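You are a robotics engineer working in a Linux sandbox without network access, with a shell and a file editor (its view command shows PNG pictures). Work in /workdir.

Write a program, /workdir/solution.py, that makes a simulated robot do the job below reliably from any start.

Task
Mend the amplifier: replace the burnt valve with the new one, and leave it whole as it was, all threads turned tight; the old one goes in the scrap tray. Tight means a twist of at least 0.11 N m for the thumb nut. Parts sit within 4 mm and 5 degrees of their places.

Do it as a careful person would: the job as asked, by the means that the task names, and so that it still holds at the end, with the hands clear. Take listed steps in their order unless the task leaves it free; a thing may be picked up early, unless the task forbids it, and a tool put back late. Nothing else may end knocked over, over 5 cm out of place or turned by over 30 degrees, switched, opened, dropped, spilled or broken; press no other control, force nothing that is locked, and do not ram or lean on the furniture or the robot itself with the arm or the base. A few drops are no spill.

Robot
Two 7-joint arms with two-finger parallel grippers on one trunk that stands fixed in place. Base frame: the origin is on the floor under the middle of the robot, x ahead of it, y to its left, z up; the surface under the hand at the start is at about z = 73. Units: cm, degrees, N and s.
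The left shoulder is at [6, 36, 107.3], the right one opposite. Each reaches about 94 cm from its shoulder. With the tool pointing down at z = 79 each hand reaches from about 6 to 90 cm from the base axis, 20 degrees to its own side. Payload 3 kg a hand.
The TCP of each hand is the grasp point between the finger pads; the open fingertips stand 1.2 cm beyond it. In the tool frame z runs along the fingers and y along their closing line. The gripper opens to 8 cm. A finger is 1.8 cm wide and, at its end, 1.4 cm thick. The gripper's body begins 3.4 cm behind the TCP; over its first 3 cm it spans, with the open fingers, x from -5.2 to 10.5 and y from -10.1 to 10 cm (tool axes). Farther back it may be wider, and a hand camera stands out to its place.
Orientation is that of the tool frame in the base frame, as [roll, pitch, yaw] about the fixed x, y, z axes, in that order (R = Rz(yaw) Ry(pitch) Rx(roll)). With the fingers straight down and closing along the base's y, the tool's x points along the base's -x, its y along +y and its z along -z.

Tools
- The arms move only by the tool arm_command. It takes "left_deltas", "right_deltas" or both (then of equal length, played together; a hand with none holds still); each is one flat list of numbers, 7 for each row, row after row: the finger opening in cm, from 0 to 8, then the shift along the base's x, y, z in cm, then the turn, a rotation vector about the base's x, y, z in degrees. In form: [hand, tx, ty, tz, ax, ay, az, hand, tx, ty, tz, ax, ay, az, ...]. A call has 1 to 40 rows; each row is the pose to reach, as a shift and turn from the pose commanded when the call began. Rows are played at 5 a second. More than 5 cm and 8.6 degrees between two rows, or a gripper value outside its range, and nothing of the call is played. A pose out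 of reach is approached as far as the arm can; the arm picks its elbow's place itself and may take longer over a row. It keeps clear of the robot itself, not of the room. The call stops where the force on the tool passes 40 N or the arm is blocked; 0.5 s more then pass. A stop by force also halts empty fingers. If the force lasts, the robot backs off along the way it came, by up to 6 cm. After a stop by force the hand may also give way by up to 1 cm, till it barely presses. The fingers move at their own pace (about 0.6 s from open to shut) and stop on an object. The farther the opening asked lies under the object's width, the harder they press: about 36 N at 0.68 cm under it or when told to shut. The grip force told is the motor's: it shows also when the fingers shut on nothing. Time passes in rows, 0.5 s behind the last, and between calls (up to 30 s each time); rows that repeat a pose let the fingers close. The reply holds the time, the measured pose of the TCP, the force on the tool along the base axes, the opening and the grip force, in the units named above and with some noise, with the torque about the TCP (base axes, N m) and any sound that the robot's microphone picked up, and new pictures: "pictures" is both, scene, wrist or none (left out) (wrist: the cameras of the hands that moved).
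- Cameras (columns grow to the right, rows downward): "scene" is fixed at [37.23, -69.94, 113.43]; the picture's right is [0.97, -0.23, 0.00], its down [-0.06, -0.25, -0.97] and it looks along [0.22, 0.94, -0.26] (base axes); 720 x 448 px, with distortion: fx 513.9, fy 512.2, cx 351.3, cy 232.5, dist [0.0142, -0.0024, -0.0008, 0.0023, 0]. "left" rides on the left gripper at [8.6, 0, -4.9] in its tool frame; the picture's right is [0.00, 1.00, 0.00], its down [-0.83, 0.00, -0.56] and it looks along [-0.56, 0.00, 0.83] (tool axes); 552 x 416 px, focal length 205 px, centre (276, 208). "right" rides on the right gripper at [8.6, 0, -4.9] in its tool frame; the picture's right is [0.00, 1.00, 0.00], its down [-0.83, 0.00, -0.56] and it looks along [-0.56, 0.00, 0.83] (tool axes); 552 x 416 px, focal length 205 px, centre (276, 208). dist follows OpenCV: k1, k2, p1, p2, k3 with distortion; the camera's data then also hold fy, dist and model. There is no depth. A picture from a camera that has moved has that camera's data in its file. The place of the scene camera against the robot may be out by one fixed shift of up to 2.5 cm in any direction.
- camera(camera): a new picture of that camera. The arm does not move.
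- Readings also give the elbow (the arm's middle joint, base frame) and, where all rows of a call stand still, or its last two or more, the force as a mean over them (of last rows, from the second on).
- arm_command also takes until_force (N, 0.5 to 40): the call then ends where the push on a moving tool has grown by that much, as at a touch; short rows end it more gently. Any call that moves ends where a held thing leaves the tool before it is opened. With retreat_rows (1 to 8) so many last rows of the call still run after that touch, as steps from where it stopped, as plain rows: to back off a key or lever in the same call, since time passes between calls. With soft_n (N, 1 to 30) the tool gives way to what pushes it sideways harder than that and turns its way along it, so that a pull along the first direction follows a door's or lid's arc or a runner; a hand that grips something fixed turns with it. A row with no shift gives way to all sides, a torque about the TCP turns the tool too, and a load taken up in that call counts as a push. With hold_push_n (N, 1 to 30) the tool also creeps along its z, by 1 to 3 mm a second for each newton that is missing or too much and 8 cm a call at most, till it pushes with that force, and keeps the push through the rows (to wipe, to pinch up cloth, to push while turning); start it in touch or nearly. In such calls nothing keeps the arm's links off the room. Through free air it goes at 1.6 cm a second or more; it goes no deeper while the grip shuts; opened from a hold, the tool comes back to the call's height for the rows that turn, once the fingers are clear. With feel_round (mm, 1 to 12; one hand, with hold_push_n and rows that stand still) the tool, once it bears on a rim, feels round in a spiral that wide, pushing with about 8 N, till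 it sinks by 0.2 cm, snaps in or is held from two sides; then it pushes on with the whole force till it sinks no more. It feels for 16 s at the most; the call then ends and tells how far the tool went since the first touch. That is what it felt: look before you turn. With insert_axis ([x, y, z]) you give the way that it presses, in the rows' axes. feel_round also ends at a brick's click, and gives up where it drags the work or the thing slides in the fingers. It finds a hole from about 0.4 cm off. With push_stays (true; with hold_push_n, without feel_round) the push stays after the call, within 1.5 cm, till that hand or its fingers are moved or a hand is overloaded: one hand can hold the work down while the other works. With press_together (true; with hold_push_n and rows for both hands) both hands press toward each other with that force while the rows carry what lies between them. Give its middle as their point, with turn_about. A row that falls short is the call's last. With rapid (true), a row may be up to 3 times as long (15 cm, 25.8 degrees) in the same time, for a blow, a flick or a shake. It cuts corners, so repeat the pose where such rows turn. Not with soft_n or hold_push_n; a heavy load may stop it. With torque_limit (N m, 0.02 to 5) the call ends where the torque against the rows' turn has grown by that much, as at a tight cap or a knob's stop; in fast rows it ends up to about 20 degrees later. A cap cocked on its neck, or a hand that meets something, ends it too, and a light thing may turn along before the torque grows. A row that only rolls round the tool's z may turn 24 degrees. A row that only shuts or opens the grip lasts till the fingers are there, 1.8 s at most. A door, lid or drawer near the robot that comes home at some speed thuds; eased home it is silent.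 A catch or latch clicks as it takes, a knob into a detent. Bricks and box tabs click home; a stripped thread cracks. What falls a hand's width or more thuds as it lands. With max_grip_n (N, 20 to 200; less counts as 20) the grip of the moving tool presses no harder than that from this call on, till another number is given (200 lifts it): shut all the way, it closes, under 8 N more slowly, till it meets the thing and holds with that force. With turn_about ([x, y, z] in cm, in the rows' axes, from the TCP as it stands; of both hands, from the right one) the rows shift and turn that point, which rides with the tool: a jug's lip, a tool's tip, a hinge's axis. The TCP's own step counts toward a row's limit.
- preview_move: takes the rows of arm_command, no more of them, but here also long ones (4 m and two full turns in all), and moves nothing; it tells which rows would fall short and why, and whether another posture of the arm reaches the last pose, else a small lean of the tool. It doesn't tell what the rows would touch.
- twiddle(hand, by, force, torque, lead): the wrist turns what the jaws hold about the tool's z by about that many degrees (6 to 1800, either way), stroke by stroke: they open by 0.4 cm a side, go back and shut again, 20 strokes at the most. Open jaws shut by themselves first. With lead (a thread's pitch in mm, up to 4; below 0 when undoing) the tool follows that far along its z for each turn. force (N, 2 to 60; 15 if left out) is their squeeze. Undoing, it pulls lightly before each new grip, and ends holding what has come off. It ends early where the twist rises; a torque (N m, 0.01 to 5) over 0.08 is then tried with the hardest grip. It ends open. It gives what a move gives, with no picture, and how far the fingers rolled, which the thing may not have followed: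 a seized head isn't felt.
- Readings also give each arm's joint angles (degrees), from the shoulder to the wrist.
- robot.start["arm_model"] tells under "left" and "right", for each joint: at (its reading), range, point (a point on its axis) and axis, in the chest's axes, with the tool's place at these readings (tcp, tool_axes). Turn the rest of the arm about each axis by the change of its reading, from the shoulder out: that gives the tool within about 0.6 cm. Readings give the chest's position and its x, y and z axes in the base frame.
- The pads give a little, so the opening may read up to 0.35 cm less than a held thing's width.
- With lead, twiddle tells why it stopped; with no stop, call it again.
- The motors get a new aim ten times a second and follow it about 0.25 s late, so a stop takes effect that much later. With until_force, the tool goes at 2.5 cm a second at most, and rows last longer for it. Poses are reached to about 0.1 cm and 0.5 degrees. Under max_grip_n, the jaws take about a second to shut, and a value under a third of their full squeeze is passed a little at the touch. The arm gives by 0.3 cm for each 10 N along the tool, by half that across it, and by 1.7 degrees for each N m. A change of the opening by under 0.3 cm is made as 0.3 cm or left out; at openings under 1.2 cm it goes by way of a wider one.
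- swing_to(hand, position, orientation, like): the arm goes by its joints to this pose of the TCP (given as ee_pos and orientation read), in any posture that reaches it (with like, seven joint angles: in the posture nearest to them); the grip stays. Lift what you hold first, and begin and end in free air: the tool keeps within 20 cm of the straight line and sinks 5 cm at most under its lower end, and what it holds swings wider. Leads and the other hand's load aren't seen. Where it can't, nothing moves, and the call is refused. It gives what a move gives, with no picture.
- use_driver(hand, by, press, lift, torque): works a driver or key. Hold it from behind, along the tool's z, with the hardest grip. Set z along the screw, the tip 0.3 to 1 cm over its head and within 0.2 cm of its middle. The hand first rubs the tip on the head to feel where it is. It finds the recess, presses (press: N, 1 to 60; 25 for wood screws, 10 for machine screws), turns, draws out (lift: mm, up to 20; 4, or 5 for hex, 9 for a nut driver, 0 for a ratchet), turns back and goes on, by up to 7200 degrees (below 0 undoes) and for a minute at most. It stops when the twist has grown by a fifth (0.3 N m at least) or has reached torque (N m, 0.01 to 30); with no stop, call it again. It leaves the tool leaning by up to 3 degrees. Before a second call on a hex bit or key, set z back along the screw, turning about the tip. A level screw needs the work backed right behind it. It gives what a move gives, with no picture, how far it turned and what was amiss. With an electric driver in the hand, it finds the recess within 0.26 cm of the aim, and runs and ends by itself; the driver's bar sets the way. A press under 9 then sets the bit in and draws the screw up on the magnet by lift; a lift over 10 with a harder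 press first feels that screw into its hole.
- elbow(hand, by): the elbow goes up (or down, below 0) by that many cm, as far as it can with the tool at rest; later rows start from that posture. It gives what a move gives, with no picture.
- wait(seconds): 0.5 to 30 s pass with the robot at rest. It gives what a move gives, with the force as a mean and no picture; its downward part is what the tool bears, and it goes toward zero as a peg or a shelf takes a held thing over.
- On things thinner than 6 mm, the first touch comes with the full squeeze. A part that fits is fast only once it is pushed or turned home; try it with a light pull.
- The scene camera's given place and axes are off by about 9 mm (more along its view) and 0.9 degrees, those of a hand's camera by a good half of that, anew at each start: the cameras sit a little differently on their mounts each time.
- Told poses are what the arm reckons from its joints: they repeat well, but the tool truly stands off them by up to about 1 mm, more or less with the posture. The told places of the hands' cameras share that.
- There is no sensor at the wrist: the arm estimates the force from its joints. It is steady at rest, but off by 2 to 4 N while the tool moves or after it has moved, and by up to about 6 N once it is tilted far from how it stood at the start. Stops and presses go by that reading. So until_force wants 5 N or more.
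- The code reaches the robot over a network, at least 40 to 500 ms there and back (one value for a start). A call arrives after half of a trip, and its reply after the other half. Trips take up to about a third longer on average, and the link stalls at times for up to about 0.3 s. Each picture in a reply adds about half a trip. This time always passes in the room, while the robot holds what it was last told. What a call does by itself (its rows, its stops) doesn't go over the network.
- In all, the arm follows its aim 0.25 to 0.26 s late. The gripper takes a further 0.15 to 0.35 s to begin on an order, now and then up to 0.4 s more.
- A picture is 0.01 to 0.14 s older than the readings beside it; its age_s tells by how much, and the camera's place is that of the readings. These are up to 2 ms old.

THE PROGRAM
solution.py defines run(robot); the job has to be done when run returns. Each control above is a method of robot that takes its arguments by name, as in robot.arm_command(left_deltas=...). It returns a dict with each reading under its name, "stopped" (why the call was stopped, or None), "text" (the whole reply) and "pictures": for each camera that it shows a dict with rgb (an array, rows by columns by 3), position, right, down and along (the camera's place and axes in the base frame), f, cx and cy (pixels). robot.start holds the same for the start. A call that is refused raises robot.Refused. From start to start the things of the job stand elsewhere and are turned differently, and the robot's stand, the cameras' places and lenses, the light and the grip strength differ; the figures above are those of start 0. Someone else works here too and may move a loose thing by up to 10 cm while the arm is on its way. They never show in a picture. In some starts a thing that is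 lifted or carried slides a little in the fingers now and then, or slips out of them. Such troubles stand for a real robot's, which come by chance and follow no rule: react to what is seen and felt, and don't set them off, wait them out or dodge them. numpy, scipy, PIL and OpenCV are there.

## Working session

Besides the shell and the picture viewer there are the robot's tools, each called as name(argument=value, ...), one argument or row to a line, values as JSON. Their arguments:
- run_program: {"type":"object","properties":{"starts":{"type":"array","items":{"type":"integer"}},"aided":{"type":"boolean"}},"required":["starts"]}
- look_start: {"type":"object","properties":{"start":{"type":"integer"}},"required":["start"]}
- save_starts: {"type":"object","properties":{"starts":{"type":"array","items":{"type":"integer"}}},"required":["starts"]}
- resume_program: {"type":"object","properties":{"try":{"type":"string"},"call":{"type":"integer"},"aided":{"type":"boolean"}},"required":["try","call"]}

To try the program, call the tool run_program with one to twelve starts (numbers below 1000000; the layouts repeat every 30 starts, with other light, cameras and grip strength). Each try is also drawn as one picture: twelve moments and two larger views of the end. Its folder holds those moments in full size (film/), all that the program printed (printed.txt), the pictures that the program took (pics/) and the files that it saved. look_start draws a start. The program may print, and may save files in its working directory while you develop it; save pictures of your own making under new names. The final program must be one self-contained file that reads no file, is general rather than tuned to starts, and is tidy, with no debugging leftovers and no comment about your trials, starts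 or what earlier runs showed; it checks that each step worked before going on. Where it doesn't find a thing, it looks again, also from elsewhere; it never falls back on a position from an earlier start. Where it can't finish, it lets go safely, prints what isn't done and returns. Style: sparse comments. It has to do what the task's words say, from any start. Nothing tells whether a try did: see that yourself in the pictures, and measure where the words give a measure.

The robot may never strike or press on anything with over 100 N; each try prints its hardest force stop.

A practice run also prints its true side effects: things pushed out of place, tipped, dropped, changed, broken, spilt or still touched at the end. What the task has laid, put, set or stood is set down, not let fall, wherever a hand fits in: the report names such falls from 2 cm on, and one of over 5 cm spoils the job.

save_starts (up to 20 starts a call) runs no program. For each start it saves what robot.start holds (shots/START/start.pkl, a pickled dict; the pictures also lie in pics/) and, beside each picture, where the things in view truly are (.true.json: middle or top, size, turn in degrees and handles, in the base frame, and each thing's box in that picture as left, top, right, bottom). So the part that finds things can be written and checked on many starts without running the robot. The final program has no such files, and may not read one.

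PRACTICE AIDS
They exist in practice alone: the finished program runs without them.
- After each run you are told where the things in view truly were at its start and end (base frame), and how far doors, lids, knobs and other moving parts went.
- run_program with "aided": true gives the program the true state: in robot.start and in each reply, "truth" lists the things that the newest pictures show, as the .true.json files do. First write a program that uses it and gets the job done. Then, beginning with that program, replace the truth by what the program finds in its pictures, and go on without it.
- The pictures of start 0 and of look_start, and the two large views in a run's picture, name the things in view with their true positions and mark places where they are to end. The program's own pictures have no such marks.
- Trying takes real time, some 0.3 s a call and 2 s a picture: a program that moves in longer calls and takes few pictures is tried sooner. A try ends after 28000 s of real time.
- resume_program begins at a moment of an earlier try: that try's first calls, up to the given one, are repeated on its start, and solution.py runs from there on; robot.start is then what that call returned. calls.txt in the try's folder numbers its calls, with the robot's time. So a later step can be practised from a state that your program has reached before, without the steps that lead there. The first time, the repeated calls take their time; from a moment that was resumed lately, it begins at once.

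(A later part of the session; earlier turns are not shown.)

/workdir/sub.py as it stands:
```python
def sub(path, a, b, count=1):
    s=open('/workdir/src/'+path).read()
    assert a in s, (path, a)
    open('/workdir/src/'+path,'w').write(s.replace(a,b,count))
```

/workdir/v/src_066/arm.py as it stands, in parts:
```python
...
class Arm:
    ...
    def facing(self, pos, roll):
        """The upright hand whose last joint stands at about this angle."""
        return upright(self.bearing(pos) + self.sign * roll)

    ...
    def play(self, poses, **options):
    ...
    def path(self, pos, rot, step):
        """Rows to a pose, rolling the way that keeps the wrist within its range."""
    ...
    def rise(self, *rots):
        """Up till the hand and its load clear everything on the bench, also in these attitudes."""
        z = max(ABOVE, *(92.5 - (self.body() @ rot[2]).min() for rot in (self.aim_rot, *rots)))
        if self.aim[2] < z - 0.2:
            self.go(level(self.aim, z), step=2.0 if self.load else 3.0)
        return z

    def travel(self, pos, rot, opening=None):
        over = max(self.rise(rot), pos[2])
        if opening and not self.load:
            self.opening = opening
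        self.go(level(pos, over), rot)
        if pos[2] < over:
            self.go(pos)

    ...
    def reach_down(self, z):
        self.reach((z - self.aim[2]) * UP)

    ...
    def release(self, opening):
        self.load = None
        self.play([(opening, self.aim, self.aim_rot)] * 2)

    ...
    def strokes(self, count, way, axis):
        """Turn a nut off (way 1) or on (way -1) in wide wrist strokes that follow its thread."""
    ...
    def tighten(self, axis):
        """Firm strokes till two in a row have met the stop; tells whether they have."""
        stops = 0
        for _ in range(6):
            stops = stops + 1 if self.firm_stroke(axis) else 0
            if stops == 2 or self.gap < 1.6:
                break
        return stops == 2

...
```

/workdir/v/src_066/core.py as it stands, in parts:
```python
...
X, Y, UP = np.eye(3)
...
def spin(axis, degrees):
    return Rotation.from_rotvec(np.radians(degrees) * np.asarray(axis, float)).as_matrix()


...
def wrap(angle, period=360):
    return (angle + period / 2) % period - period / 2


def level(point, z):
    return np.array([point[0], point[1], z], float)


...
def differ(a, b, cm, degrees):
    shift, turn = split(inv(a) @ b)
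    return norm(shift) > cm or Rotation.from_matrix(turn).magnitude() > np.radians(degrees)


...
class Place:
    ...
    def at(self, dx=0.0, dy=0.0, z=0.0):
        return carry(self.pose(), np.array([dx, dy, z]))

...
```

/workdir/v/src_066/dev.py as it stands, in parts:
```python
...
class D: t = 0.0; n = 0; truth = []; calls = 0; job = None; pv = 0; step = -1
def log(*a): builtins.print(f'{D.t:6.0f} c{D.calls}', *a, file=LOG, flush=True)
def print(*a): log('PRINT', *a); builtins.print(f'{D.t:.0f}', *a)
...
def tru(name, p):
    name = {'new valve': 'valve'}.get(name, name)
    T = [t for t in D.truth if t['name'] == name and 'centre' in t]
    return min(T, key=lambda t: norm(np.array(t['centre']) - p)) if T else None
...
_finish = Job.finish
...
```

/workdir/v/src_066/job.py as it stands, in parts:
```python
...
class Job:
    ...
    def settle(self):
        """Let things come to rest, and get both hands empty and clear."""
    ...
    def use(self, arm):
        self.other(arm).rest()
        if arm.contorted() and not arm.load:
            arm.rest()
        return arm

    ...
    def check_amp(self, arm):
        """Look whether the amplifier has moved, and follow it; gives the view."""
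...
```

```bash
cd /workdir && ls runs | grep "^04[12]"; for f in runs/041_*/log.txt; do grep -v "check_amp\|mount" $f | cut -c1-170 | head -40; done; grep firm runs/068_start1035/log.txt
```

```text
041_start31
041_start40
042_start36
042_start38
     4 c3   #1 rough_amp [2.21, 14.53] 0.0 alike 0.83
    29 c22 open hand -159.7 nut [(-90.0, 89.5, [2.0, 1.9, 1.3])] grip 0.1 2.82 tz 0.25 [0.25, 0.25, 0.24]
    36 c27 shut hand -159.7 nut [(-90.0, 89.5, [2.0, 1.9, 1.3])] grip 43.9 1.82 tz 0.17 [0.31, 0.3, 0.18]
    43 c32 roll 4 hand -156.2 nut [(-86.0, 89.5, [2.0, 1.9, 1.3])] grip 43.6 1.82 tz 0.07 [0.06, 0.01, -0.03]
    50 c37 roll 8 hand -151.9 nut [(-81.0, 89.5, [2.0, 1.9, 1.3])] grip 44.3 1.82 tz 0.03 [0.08, 0.01, 0.01]
    57 c42 roll 12 hand -147.8 nut [(-77.0, 89.5, [2.0, 1.9, 1.3])] grip 44.1 1.82 tz -0.01 [-0.03, -0.02, -0.02]
    64 c47 roll 20 hand -139.8 nut [(-69.0, 89.6, [2.0, 1.9, 1.3])] grip 44.1 1.82 tz 0.02 [0.01, 0.01, 0.0]
    71 c52 roll 35 hand -125.0 nut [(-54.0, 89.6, [2.0, 1.9, 1.3])] grip 44.3 1.82 tz 0.17 [0.18, 0.15, 0.17]
    78 c57 roll 50 hand -110.0 nut [(-39.0, 89.6, [2.0, 1.9, 1.3])] grip 43.6 1.82 tz 0.09 [0.09, 0.09, 0.08]
    85 c62 roll 65 hand -95.0 nut [(-24.0, 89.6, [2.0, 1.9, 1.3])] grip 43.7 1.82 tz 0.01 [0.0, 0.01, 0.0]
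    92 c67 roll 80 hand -79.7 nut [(-9.0, 89.6, [2.0, 1.9, 1.3])] grip 43.7 1.82 tz 0.06 [0.06, 0.06, 0.05]
    99 c72 roll 95 hand -64.8 nut [(6.0, 89.6, [2.0, 1.9, 1.3])] grip 44.5 1.82 tz 0.18 [0.19, 0.17, 0.16]
   106 c77 roll 110 hand -49.9 nut [(21.0, 89.6, [2.0, 1.9, 1.3])] grip 44.1 1.82 tz 0.08 [0.09, 0.08, 0.07]
   113 c82 roll 125 hand -35.0 nut [(36.0, 89.6, [2.0, 1.9, 1.3])] grip 44.1 1.82 tz 0.11 [0.11, 0.11, 0.11]
   120 c87 roll 110 hand -49.9 nut [(21.0, 89.6, [2.0, 1.9, 1.3])] grip 44.0 1.82 tz 0.08 [0.09, 0.09, 0.09]
   127 c92 roll 80 hand -79.8 nut [(-9.0, 89.6, [2.0, 1.9, 1.3])] grip 44.0 1.82 tz 0.17 [0.19, 0.18, 0.19]
   134 c97 roll 50 hand -109.9 nut [(-39.0, 89.6, [2.0, 1.9, 1.3])] grip 44.5 1.82 tz 0.05 [0.04, 0.05, 0.05]
   141 c102 roll 30 hand -129.9 nut [(-59.0, 89.6, [2.0, 1.9, 1.3])] grip 43.4 1.82 tz 0.07 [0.08, 0.08, 0.09]
   148 c107 roll 20 hand -139.8 nut [(-69.0, 89.6, [2.0, 1.9, 1.3])] grip 44.1 1.82 tz 0.04 [0.05, 0.04, 0.04]
   155 c112 roll 15 hand -144.8 nut [(-73.0, 89.5, [2.0, 1.9, 1.3])] grip 44.5 1.82 tz -0.07 [-0.06, -0.07, -0.06]
   162 c117 roll 10 hand -149.8 nut [(-78.0, 89.5, [2.0, 1.9, 1.3])] grip 44.1 1.82 tz 0.12 [0.11, 0.12, 0.14]
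   169 c122 roll 5 hand -155.0 nut [(-83.0, 89.5, [2.0, 1.9, 1.3])] grip 44.4 1.82 tz 0.12 [0.11, 0.1, 0.09]
   176 c127 roll 0 hand -159.8 nut [(-88.0, 89.5, [2.0, 1.9, 1.3])] grip 44.1 1.82 tz -0.06 [0.04, -0.07, -0.03]
   182 c132 roll -5 hand -164.9 nut [(-93.0, 89.5, [2.0, 1.9, 1.3])] grip 43.8 1.82 tz 0.16 [0.09, 0.16, 0.19]
   189 c137 roll -10 hand -169.8 nut [(-98.0, 89.5, [2.0, 1.9, 1.3])] grip 43.7 1.82 tz 0.19 [0.19, 0.12, 0.26]
   196 c142 roll -15 hand -174.6 nut [(-102.0, 89.5, [2.0, 1.9, 1.3])] grip 44.4 1.82 tz 0.25 [0.27, 0.2, 0.2]
   203 c147 roll -20 hand -179.6 nut [(-107.0, 89.5, [2.0, 1.9, 1.3])] grip 43.8 1.82 tz 0.1 [-0.01, 0.08, 0.13]
   210 c152 roll -25 hand 175.3 nut [(-111.0, 89.5, [2.0, 1.9, 1.3])] grip 43.9 1.82 tz 0.19 [0.21, 0.2, 0.14]
   217 c157 roll -30 hand 170.3 nut [(-115.0, 89.5, [2.0, 1.9, 1.3])] grip 44.1 1.82 tz 0.17 [0.09, 0.11, 0.11]
   224 c162 roll -35 hand 165.4 nut [(-120.0, 89.5, [2.0, 1.9, 1.3])] grip 43.1 1.82 tz 0.19 [0.2, 0.17, 0.18]
   231 c167 roll -40 hand 160.3 nut [(-124.0, 89.5, [2.0, 1.9, 1.3])] grip 43.7 1.82 tz 0.26 [0.22, 0.21, 0.17]
   238 c172 roll -50 hand 150.4 nut [(-127.0, 89.5, [2.0, 1.9, 1.3])] grip 44.4 1.89 tz 0.21 [0.21, 0.21, 0.2]
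   245 c177 roll -60 hand 140.3 nut [(-127.0, 89.5, [2.0, 1.9, 1.3])] grip 43.6 1.89 tz 0.08 [0.02, 0.02, 0.03]
   252 c182 roll -70 hand 130.1 nut [(-127.0, 89.5, [2.0, 1.9, 1.3])] grip 43.8 1.82 tz -0.05 [-0.16, -0.04, -0.11]
   259 c187 roll -80 hand 120.5 nut [(-127.0, 89.5, [2.0, 1.9, 1.3])] grip 44.2 1.82 tz 0.28 [0.28, 0.29, 0.26]
   266 c192 open hand 119.9 nut [(-128.0, 89.5, [2.0, 1.9, 1.3])] grip 0.1 2.85 tz 0.12 [0.12, 0.11, 0.12]
   267 c193 END cpu 2
     6 c3   #1 rough_amp [6.08, -5.6] 0.6 alike 0.93
    40 c23 open hand -176.5 nut [(-90.0, 89.5, [2.0, 1.9, 1.3])] grip 0.1 2.77 tz 0.05 [0.06, 0.06, 0.06]
    49 c28 shut hand -176.5 nut [(-90.0, 89.5, [2.0, 1.9, 1.3])] grip 41.9 1.9 tz 0.07 [0.01, 0.05, -0.03]
    58 c33 roll 4 hand -172.7 nut [(-87.0, 89.5, [2.0, 1.9, 1.3])] grip 42.3 1.9 tz 0.04 [-0.08, -0.04, 0.0]
    66 c38 roll 8 hand -168.5 nut [(-83.0, 89.5, [2.0, 1.9, 1.3])] grip 42.0 1.9 tz -0.03 [0.07, 0.03, -0.04]
    75 c43 roll 12 hand -164.4 nut [(-79.0, 89.5, [2.0, 1.9, 1.3])] grip 41.8 1.9 tz -0.03 [-0.06, -0.06, -0.05]
    83 c48 roll 20 hand -156.5 nut [(-72.0, 89.6, [2.0, 1.9, 1.3])] grip 41.9 1.9 tz 0.07 [0.08, 0.08, 0.08]
    92 c53 roll 35 hand -141.7 nut [(-57.0, 89.6, [2.0, 1.9, 1.3])] grip 42.0 1.9 tz -0.01 [-0.01, 0.0, -0.01]
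   100 c58 roll 50 hand -126.6 nut [(-42.0, 89.6, [2.0, 1.9, 1.3])] grip 42.2 1.9 tz -0.03 [-0.03, -0.02, -0.03]
   109 c63 roll 65 hand -111.3 nut [(-26.0, 89.6, [2.0, 1.9, 1.3])] grip 41.4 1.9 tz -0.03 [-0.03, -0.03, -0.02]
   117 c68 roll 80 hand -96.3 nut [(-12.0, 89.6, [2.0, 1.9, 1.3])] grip 42.0 1.9 tz -0.03 [-0.04, -0.03, -0.03]
   126 c73 roll 95 hand -81.4 nut [(3.0, 89.6, [2.0, 1.9, 1.3])] grip 41.9 1.9 tz 0.06 [0.07, 0.07, 0.06]
   134 c78 roll 110 hand -66.4 nut [(18.0, 89.6, [2.0, 1.9, 1.3])] grip 42.2 1.9 tz -0.03 [-0.04, -0.04, -0.04]
   143 c83 roll 125 hand -51.4 nut [(33.0, 89.6, [2.0, 1.9, 1.3])] grip 42.4 1.9 tz -0.05 [-0.05, -0.05, -0.05]
   151 c88 roll 110 hand -66.1 nut [(18.0, 89.6, [2.0, 1.9, 1.3])] grip 41.5 1.9 tz -0.14 [-0.13, -0.13, -0.12]
   160 c93 roll 80 hand -96.3 nut [(-12.0, 89.6, [2.0, 1.9, 1.3])] grip 42.4 1.9 tz 0.04 [0.04, 0.05, 0.05]
   168 c98 roll 50 hand -126.4 nut [(-43.0, 89.6, [2.0, 1.9, 1.3])] grip 41.6 1.86 tz 0.12 [0.13, 0.14, 0.14]
   177 c103 roll 30 hand -146.4 nut [(-63.0, 89.6, [2.0, 1.9, 1.3])] grip 41.9 1.86 tz 0.02 [0.02, 0.02, 0.02]
   186 c108 roll 20 hand -156.3 nut [(-73.0, 89.6, [2.0, 1.9, 1.3])] grip 42.0 1.86 tz 0.0 [0.0, 0.01, 0.01]
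   194 c113 roll 15 hand -161.5 nut [(-78.0, 89.5, [2.0, 1.9, 1.3])] grip 42.2 1.86 tz 0.09 [0.11, 0.12, 0.11]
   203 c118 roll 10 hand -166.4 nut [(-84.0, 89.5, [2.0, 1.9, 1.3])] grip 41.8 1.86 tz 0.06 [0.01, 0.06, 0.07]
   211 c123 roll 5 hand -171.4 nut [(-90.0, 89.5, [2.0, 1.9, 1.3])] grip 41.8 1.86 tz -0.02 [0.03, -0.07, 0.08]
   220 c128 roll 0 hand -176.1 nut [(-95.0, 89.5, [2.0, 1.9, 1.3])] grip 42.0 1.86 tz -0.01 [0.01, 0.1, 0.1]
   228 c133 roll -5 hand 178.8 nut [(-101.0, 89.5, [2.0, 1.9, 1.3])] grip 42.2 1.86 tz 0.06 [0.03, 0.07, 0.12]
   236 c138 roll -10 hand 173.8 nut [(-106.0, 89.5, [2.0, 1.9, 1.3])] grip 42.1 1.86 tz -0.04 [0.06, 0.12, 0.07]
   245 c143 roll -15 hand 168.8 nut [(-111.0, 89.5, [2.0, 1.9, 1.3])] grip 41.8 1.86 tz 0.13 [0.09, 0.06, 0.09]
   254 c148 roll -20 hand 164.0 nut [(-115.0, 89.5, [2.0, 1.9, 1.3])] grip 41.9 1.86 tz 0.06 [0.12, 0.06, 0.11]
   262 c153 roll -25 hand 158.9 nut [(-115.0, 89.5, [2.0, 1.9, 1.3])] grip 41.9 1.9 tz 0.09 [0.06, -0.05, -0.05]
   270 c158 roll -30 hand 153.5 nut [(-115.0, 89.5, [2.0, 1.9, 1.3])] grip 41.5 1.9 tz -0.2 [-0.15, -0.11, -0.11]
   279 c163 roll -35 hand 148.6 nut [(-115.0, 89.5, [2.0, 1.9, 1.3])] grip 42.2 1.86 tz -0.06 [-0.15, -0.1, -0.14]
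   287 c168 roll -40 hand 143.6 nut [(-114.0, 89.5, [2.0, 1.9, 1.3])] grip 41.5 1.86 tz -0.23 [-0.17, -0.21, -0.23]
   296 c173 roll -50 hand 133.8 nut [(-115.0, 89.5, [2.0, 1.9, 1.3])] grip 42.1 1.82 tz 0.05 [0.05, 0.06, 0.04]
   304 c178 roll -60 hand 123.8 nut [(-122.0, 89.5, [2.0, 1.9, 1.3])] grip 42.2 1.86 tz 0.06 [0.03, 0.07, 0.13]
   313 c183 roll -70 hand 113.6 nut [(-123.0, 89.5, [2.0, 1.9, 1.3])] grip 42.2 1.9 tz 0.02 [-0.01, -0.01, -0.01]
   321 c188 roll -80 hand 103.6 nut [(-123.0, 89.5, [2.0, 1.9, 1.3])] grip 42.1 1.86 tz -0.02 [-0.02, -0.02, 0.01]
   330 c193 open hand 103.6 nut [(-122.0, 89.5, [2.0, 1.9, 1.3])] grip 0.2 2.77 tz 0.06 [0.06, 0.06, 0.06]
   332 c194 END cpu 2
  1415 c41   firm True after 9 gap 1.85 grip 24.7
  1427 c50   firm True after 8 gap 1.85 grip 25.2
  1452 c60   firm False after 224 gap 1.93 grip 25.3
  1470 c69   firm True after 33 gap 1.85 grip 23.8
```

```bash
cd /workdir && for r in 045_start43 050_start47 051_start47 052_start55 058_start145; do echo $r; grep -n "strokes(" runs/$r/solution.py; done; grep -n "def firm_stroke" -A22 runs/045_start43/solution.py; for s in 45 49 51 53; do grep -A200 "STEP 12" runs/045_start$s/log.txt | grep "check_amp\|stop .*force on the tool passed\|PRINT" | cut -c1-100 | tail -6; echo; done
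```

```text
045_start43
912:    def strokes(self, count, way, axis):
1386:        arm.strokes(11, 1, axis)
1433:        arm.strokes(10, -1, axis)
050_start47
918:    def strokes(self, count, way, axis):
1409:        arm.strokes(11, 1, axis)
1456:        arm.strokes(9, -1, axis)
051_start47
925:    def strokes(self, count, way, axis):
1419:        arm.strokes(11, 1, axis)
1465:        arm.strokes(9, -1, axis)
052_start55
940:    def strokes(self, count, way, axis):
1457:        arm.strokes(11, 1, axis)
1503:        arm.strokes(9, -1, axis)
058_start145
997:    def strokes(self, count, way, axis):
1570:        arm.strokes(11, 1, axis)
1618:        arm.strokes(9, -1, axis)
925:    def firm_stroke(self, axis):
926-        """One more stroke that tightens a nut; tells whether the twist rose well past what counts as tight."""
927-        self.release(2.8)
928-        self.go(level(axis, 90.3), self.stroke_start(-1, axis))
929-        self.play([(1.1, self.aim, self.aim_rot)] * 3)
930-        rows = [(1.1, self.aim, self.aim_rot @ spin(UP, roll)) for roll in np.arange(7, 225, 7)]
931-        return "torque" in (self.play(rows, torque_limit=0.25)["stopped"] or "")
932-
933-    def stroke_start(self, way, axis):
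934-        return self.facing(axis, -130 if way * self.sign > 0 else 100)
935-
936-    def look(self):
937-        return View(self.robot.camera(camera=self.side)["pictures"][self.side], self.pos, self.mount)
938-
939-    def contorted(self):
940-        """Whether the elbow has swung far from the posture that the camera was calibrated in."""
941-        return abs(self.joints[2] - self.joints[0]) > 90
942-
943-    def rest(self):
944-        pos = np.array([45, 46.0 * self.sign, 108])
945-        with suppress(Setback):
946-            if norm(self.aim - pos) > 1:
947-                self.travel(pos, upright(0), 8.0)
   754 c341   #57 check_amp [0.15, -0.08] 0.4 alike 0.76
   874 c393   #64 check_amp [0.06, -0.06] 0.2 alike 0.78
   998 c444   #71 check_amp [0.0, -0.13] 1.0 alike 0.78
  1138 c500   #78 check_amp [-0.05, -0.17] 0.7 alike 0.79
  1258 c550   #85 check_amp [0.0, 0.0] 0.2 alike 0.78
  1268 c554 PRINT The amplifier is mended.

   841 c392   #71 check_amp [0.04, -0.01] 0.0 alike 0.78
   965 c444   #78 check_amp [0.04, 0.0] -0.1 alike 0.78
  1088 c495   #85 check_amp [-0.06, -0.02] 0.7 alike 0.78
  1218 c547   #92 check_amp [-0.04, -0.04] 0.7 alike 0.77
  1341 c598   #99 check_amp [-0.06, -0.06] 0.3 alike 0.74
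  1351 c602 PRINT The amplifier is mended.

   885 c342   #58 check_amp [0.04, 0.0] 0.0 alike 0.81
  1024 c393   #65 check_amp [-0.02, -0.02] 0.0 alike 0.81
  1165 c444   #72 check_amp [-0.07, 0.0] 0.3 alike 0.79
  1312 c497   #79 check_amp [-0.06, -0.08] 0.5 alike 0.79
  1454 c549   #86 check_amp [0.02, -0.02] -0.1 alike 0.76
  1466 c553 PRINT The amplifier is mended.

  1425 c613 PRINT Setback: the right hand did not get where it was sent
  1442 c621   #106 check_amp [-0.06, -0.08] 0.4 alike 0.77
  1469 c640 PRINT Setback: the thumb nut is no longer where it was seen
  1481 c646   #113 check_amp [-0.02, -0.13] 0.4 alike 0.78
  1673 c730   #126 check_amp [-0.08, -0.08] -0.0 alike 0.77
  1683 c734 PRINT The amplifier is mended.
```

```bash
cd /workdir && cat rs.py; sed -n 286,470p src/job.py
```

```text
# python3 rs.py RUN:CALL [RUN:CALL ...] [extra.py] -> builds dev solution resuming from the logged state(s); picked by sim time
import sys,json,os,re
out={}; extra=''
for a in sys.argv[1:]:
    if a.endswith('.py'): extra=open(a).read(); continue
    run,call=a.split(':')
    S=[s for s in map(json.loads,open(f'runs/{run}/state.jsonl')) if s['call']==int(call)][-1]
    t=S.get('t') or float([l for l in open(f'runs/{run}/log.txt') if f' c{call} STEP' in l][0].split()[0])
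    out[t]=S
open('v/state.py','w').write('\nSTATES = '+repr(out)+'\n'+extra)
os.system('./b.sh dev v/state.py')
    def plan_grasp(self, part, arm, views, seen):
        """The best grasp that there is room and reach for, and the sighting that it belongs to."""
        if part in self.nuts:
            seen = self.inspect(arm, views, seen, self.in_the_way(arm, views, part, seen))
        obstacles = self.in_the_way(arm, views, part, seen) if seen.floor < CHASSIS - 1 or part in self.nuts else []
        low = seen.pos[2] < 81
        worth_trying = 0 if low and len(part.tried) > 1 else 12
        for grasp in arm.ranked(seen.look.grasps, seen.hand_pose, obstacles, part.tried)[:worth_trying]:
            pose = seen.hand_pose(grasp)
            if clearance(obstacles, carry(pose, hand(grasp.opening))) > -0.3 and arm.reaches(*split(pose)):
                part.tried.append(pose)
                if not grasp.weak:
                    return seen, grasp
                self.slide_clear(part, arm, seen, grasp, obstacles)
                break
        else:
            if low:
                part.tried = []
                (self.shove if part is self.cage else self.drag_clear)(part, arm, seen, obstacles)
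        raise Setback(f"the {part.name} lay where no hand could grasp it")

    def escapes(self, part, arm, seen, obstacles, ways=circle(1, 0, n=12)):
        """Shifts along the bench, each with what it costs to bring a part there and to grasp it."""
        footprint = carry(seen.pose, part.body) * [1, 1, 0] + BENCH * UP
        grasps = sorted(seen.look.grasps, key=attrgetter("cost"))[:30]
        for shift in np.vstack([far * ways for far in (2, 4, 8, 12)]):
            if (seen.pos + shift)[0] > 39:
                effort = min(arm.effort(grasp, frame(shift) @ seen.hand_pose(grasp), obstacles) for grasp in grasps)
                yield effort + 0.02 * norm(shift) + crowding(obstacles, footprint, shift), shift

    def slide_clear(self, part, arm, seen, grasp, obstacles):
        """Pinch a valve that only the fingertips reach, and slide it to where it can be grasped."""
        (pos, rot), skew = split(seen.hand_pose(grasp)), wrap(heading(grasp.pose[:, 1]) - 90, 180)
        ways = []
        for turn in (0, -15, 15, -30, 30):
            turned = frame(pos, spin(UP, skew + turn)) @ frame(-pos) @ seen.place.pose()
            fingers = carry(frame(pos, spin(UP, turn) @ rot), hand(grasp.width))
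            for cost, shift in self.escapes(part, arm, seen._replace(place=Place.of(turned)), obstacles):
                blocked = clearance(obstacles, around(np.outer(np.linspace(0, 1, 8), shift), fingers)) < 0
                ways.append((cost + 0.004 * abs(turn) + 5 * blocked, turn, shift))
        _, turn, shift = min(ways, key=itemgetter(0))
        self.close_on(arm, part, seen, grasp)
        arm.load = None
        arm.move(arm.aim + shift / 12, spin(UP, turn) @ arm.aim_rot, step=0.1, until_force=30)
        for _ in range(2):  # the pinch may ride up on the glass, which ends a move but still draws the valve along
            arm.move(level(pos + shift, arm.aim[2]), step=0.4, until_force=30)
        arm.release(grasp.opening)
        part.near, part.tried = seen.pos + shift, []

    def drag_clear(self, part, arm, seen, obstacles):
        """Press on a part with shut fingers and draw it to where it can be grasped."""
        body = carry(seen.pose, part.body)
        top = level((body.min(0) + body.max(0)) / 2, body[:, 2].max() + 1.2)
        _, shift = min(self.escapes(part, arm, seen, obstacles), key=itemgetter(0))

        def awkward(pose):
            points, (pos, rot) = carry(pose, hand(0)), split(pose)
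            room = min(clearance(obstacles, points), 0.6)
            return 10 * crowding(obstacles, points, shift) + arm.strain(pos, rot) + apart(pos, top) - 3 * room

        sides = grid((0, -0.5, 0.5), (0, -0.5, 0.5, -1, 1), [0])
        poses = [frame(top, upright(yaw)) @ frame(side) for side in sides for yaw in range(0, 360, 15)]
        poses = [pose for pose in poses if clearance(obstacles, carry(pose, HAND)) > 0]
        if not poses:
            return
        pos, rot = split(min(poses, key=awkward))
        self.use(arm).travel(pos + 2.5 * UP, rot, 0.1)
        if abs((arm.touch(top[2] - 0.6) or 0) - top[2]) < 0.4:
            arm.go(arm.aim - 0.15 * UP)
            arm.move(arm.aim + shift, step=0.4, until_force=20)
            part.near = seen.pos + shift
        arm.go(arm.aim + 2 * UP)

    def shove(self, cage, arm, seen, obstacles):
        """Push the fallen cage to where it can be grasped; upside down, it is pushed till it tips on to its side."""
        lean, body = level(-seen.pose[:3, 2], 0), carry(seen.pose, TumbledCage.BOX.corners)
        upper, pushes = body[body[:, 2].argsort()[-4:]], []
        if seen.pose[2, 2] > -0.5:
            options = self.escapes(cage, arm, seen, obstacles, circle(1, 0, n=4) @ spin(UP, seen.place.yaw).T)
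        else:
            options = [(0, 7 * lean / norm(lean))] * bool((seen.pos + 15 * lean)[0] > 31)
        for (cost, shift), turn in product(options, range(0, 360, 45)):
            way, rot = shift / norm(shift), upright(heading(shift) + turn)
            start = upper[(upper @ way).argsort()[:2]].mean(0) - 0.8 * UP - 3.5 * way
            swept = around(np.outer((0, 0.5, 1), shift + 2.5 * way), carry(frame(start, rot), hand(0)))
            if (room := clearance(self.blocks(arm, cage), swept)) > 0:
                pushes.append((cost + arm.strain(start, rot) - min(room, 0.6), start, rot, shift + 2.5 * way))
        if pushes:
            _, start, rot, shift = min(pushes, key=itemgetter(0))
            self.use(arm).travel(start + 3 * UP, rot, 0.1)
            arm.reach_down(start[2])
            arm.move(start + shift, step=0.4, until_force=12)
            arm.go(arm.aim + 4 * UP, step=1.5)
            cage.near = seen.pos + 0.7 * shift

    def close_on(self, arm, part, seen, grasp):
        """Come up to a part, looking twice more on the way, and grip it."""
        pos, rot = split(seen.hand_pose(grasp))
        back = 3.5 * way_out(rot)
        self.use(arm).travel(pos + back + 3.5 * UP, rot, grasp.opening)
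        if closer := seen.again(arm.look()):
            pos, rot = split(closer.hand_pose(grasp))
            arm.go(pos + back, rot, 2.0)
        if not closer or not closer.again(arm.look()):
            raise Setback(f"the {part.name} is no longer where it was seen")
        arm.trim()
        arm.reach(pos - level(pos + back, arm.aim[2]))
        arm.grip(Load(part, seen.look, grasp))

    def pick(self, part, found, aside=False):
        """Take a part that has been found; tells whether its own arm now holds it the way it is fitted."""
        arm = found[0]
        seen, grasp = self.plan_grasp(part, *found)
        load, ready = Load(part, seen.look, grasp), arm is part.arm and grasp.handy and not aside
        berth = (seen.place if seen.floor == BENCH else part.berth) if ready else self.free_place(arm, load, seen)
        self.close_on(arm, part, seen, grasp)
        part.fitted, part.berth, part.tried = False, berth, []
        arm.go(arm.aim + 2.5 * UP, step=0.7)
        return ready

    def fetch(self, part):
        """Get a part into its own arm's fingers the way it is fitted, laying it out anew where that is needed."""
        for _ in range(6):
            found = self.find(part)
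            if self.pick(part, found):
                return found[0]
            self.put_aside(found[0])
        raise Setback(f"the {part.name} could not be laid out for a good grasp")

    def convey(self, arm, pos, rot):
        """Carry the load to a pose, no higher than the things on the way demand."""
        self.use(arm)
        rows = [(None, arm.aim, arm.aim_rot)] + arm.path(pos, rot, 2.0)
        swept = np.vstack([carry(frame(level(at, 0), turn), arm.body()) for _, at, turn in rows])
        blocks = self.blocks(arm, arm.load.part) + [
            Block(arm.amp, (-200, 200), (-200, 200), 76.3 if apart(pos, arm.aim) < 30 else 82),
            Block(arm.amp, (-4, 4), (-10, 10), 90.2), Block(arm.amp, (BACK + 3, 200), (-200, 200), 95)]
        over = max(pos[2], arm.aim[2], *(block.top + 0.8 - swept[near, 2].min() for block in blocks
                                         if (near := block.distance(swept * [1, 1, 0]) < 1.0).any()))
        for goal, turn in ((level(arm.aim, over), arm.aim_rot), (level(pos, over), rot), (pos, rot)):
            if differ(frame(goal, turn), frame(arm.aim, arm.aim_rot), 0.05, 0.2):
                arm.go(goal, turn)

    def via_side(self, arm, rot):
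        """Take a nut up or down beside the amplifier, where it would fall far from the bench's edges."""
        self.convey(arm, arm.amp.at(2.6, 22.5 * arm.sign, 78.8), rot)

    def check_hold(self, arm, view):
        """See whether the load has slid in the fingers, and follow it; tells whether it has."""
        load = arm.load
        seen = load.look.held(view, arm.pose @ load.pose)
        slid = seen is not None and differ(seen, arm.pose @ load.pose, *load.look.slack)
        if slid:
            load.pose = inv(arm.pose) @ seen
        return slid

    def free_place(self, arm, load, seen=None):
        """The bare stretch of bench nearest to a part's parking place where it can be laid and taken again."""
        part = load.part
        tipping = [grasp for grasp in load.look.grasps if load.grasp.cost and not (grasp.cost or grasp.handy)]
        for xy in (part.parking, *LOOKOUTS[:4]):
            wish = arm.amp.at(*xy, BENCH)
            self.use(arm).hover(wish, part.lookout)
            obstacles = self.surroundings(arm, [arm.look()], part, seen)
            span = np.arange(-15, 15.1, 1.5)
            options = [(0.05 * apart(centre, wish) + 0.02 * k, Place(centre, yaw))
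                       for centre in wish + grid(span, span, [0]) for k, yaw in enumerate(part.yaws)
                       if centre[0] > 39 and apart(centre, part.arm.shoulder) < 72]
            least, best = 1.8, None
            for cost, place in sorted(options, key=lambda option: option[0]):
                if cost > least:
                    break
                pose = load.laid_at(place)
                pos, rot = load.hand_for(pose)
                cost += arm.strain(pos, rot) + 0.2 * sum(not differ(place.pose(), old, 3, 30) for old in part.laid)
                if cost > least or clearance(obstacles, carry(pose, part.body) * [1, 1, 0] + BENCH * UP) < 2.8:
                    continue
                cost += min((part.arm.effort(grasp, place.pose(BENCH) @ grasp.pose, obstacles) + 0.7
                             for grasp in tipping), default=part.arm.strain(place.at(), upright(place.yaw)))
                if cost < least and clearance(obstacles, carry(frame(pos, rot), HAND)) > 0.6 and arm.reaches(pos, rot):
                    least, best = cost, place
            if best:
                part.laid.append(best.pose())
                return best
        raise Setback(f"there is no room to lay the {part.name} down")
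```

```bash
cd /workdir && grep -n "^def differ" -A6 src/core.py && python3 - <<'EOF'
from sub import sub
sub('arm.py', '''        """One more stroke that tightens a nut; tells whether the twist rose well past what counts as tight."""
''', '''        """One more stroke that tightens a nut; tells whether the twist at once rose past what counts as tight."""
''')
sub('arm.py', '''        rows = [(1.1, self.aim, self.aim_rot @ spin(UP, roll)) for roll in np.arange(7, 225, 7)]
        return "torque" in (self.play(rows, torque_limit=0.25)["stopped"] or "")
''', '''        start, rows = self.pose, [(1.1, self.aim, self.aim_rot @ spin(UP, roll)) for roll in np.arange(7, 225, 7)]
        stopped = self.play(rows, torque_limit=0.25)["stopped"] or ""
        return "torque" in stopped and not differ(start, self.pose, 1, 50)
''')
sub('arm.py', '''        """Firm strokes till two in a row have met the stop; tells whether they have."""
        stops = 0
        for _ in range(6):
''', '''        """Firm strokes till two in a row find the nut fast, as the torque reading is rough; tells whether they do."""
        stops = 0
        for _ in range(8):
''')
sub('job.py', '''        arm.strokes(9, -1, axis)
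''', '''        arm.strokes(11, -1, axis)  # more than the thread is long: the pads slip once the nut is home
''')
EOF
cat > e26.py <<'EOF'

_finish2 = Job.finish
def finish2(job):
    job.settle()
    job.check_amp(job.right); log('  END STATE', [(t['name'], t['centre'], t['yaw']) for t in D.truth if 'valve' in t['name'] and 'centre' in t])
    out = []
    for nut in job.nuts:
        A = job.use(nut.arm)
        axis = A.amp.at(*nut.seat[:2])
        def now():
            r = job.robot.camera(camera=A.side)
            t = tru('thumb nut', level(axis, 89.5))
            return t['yaw'], t['centre'][2]
        A.travel(level(axis, 92), A.facing(axis, 0), 2.8); A.reach_down(90.3)
        y0, z0 = now(); base = A.aim_rot; seq = []
        A.play([(0.5, A.aim, base)] * 3)
        for a in range(10, 70, 8):
            A.play(A.path(A.aim, spin(UP, a) @ base, 1) + [(A.opening, A.aim, spin(UP, a) @ base)])
            y, z = now(); seq.append((round(wrap(y - y0)), z))
            if z > 89.55: break
        A.release(2.8); A.rise()
        out.append(max([0] + [a for a, z in seq if z < 89.55]))
        log('  UNDO', y0, z0, seq)
    print('degrees past the seat, at least', out)
    Job.finish = _finish
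    _finish(job)
Job.finish = finish2
EOF
./b.sh dev e26.py; awk 'length>120' src/arm.py src/job.py
```

```text
62:def differ(a, b, cm, degrees):
63-    shift, turn = split(inv(a) @ b)
64-    return norm(shift) > cm or Rotation.from_matrix(turn).magnitude() > np.radians(degrees)
65-
66-
67-def grid(xs, ys, zs):
68-    return np.stack(np.meshgrid(xs, ys, zs, indexing="ij"), -1).reshape(-1, 3).astype(float)
2058 solution.py
```

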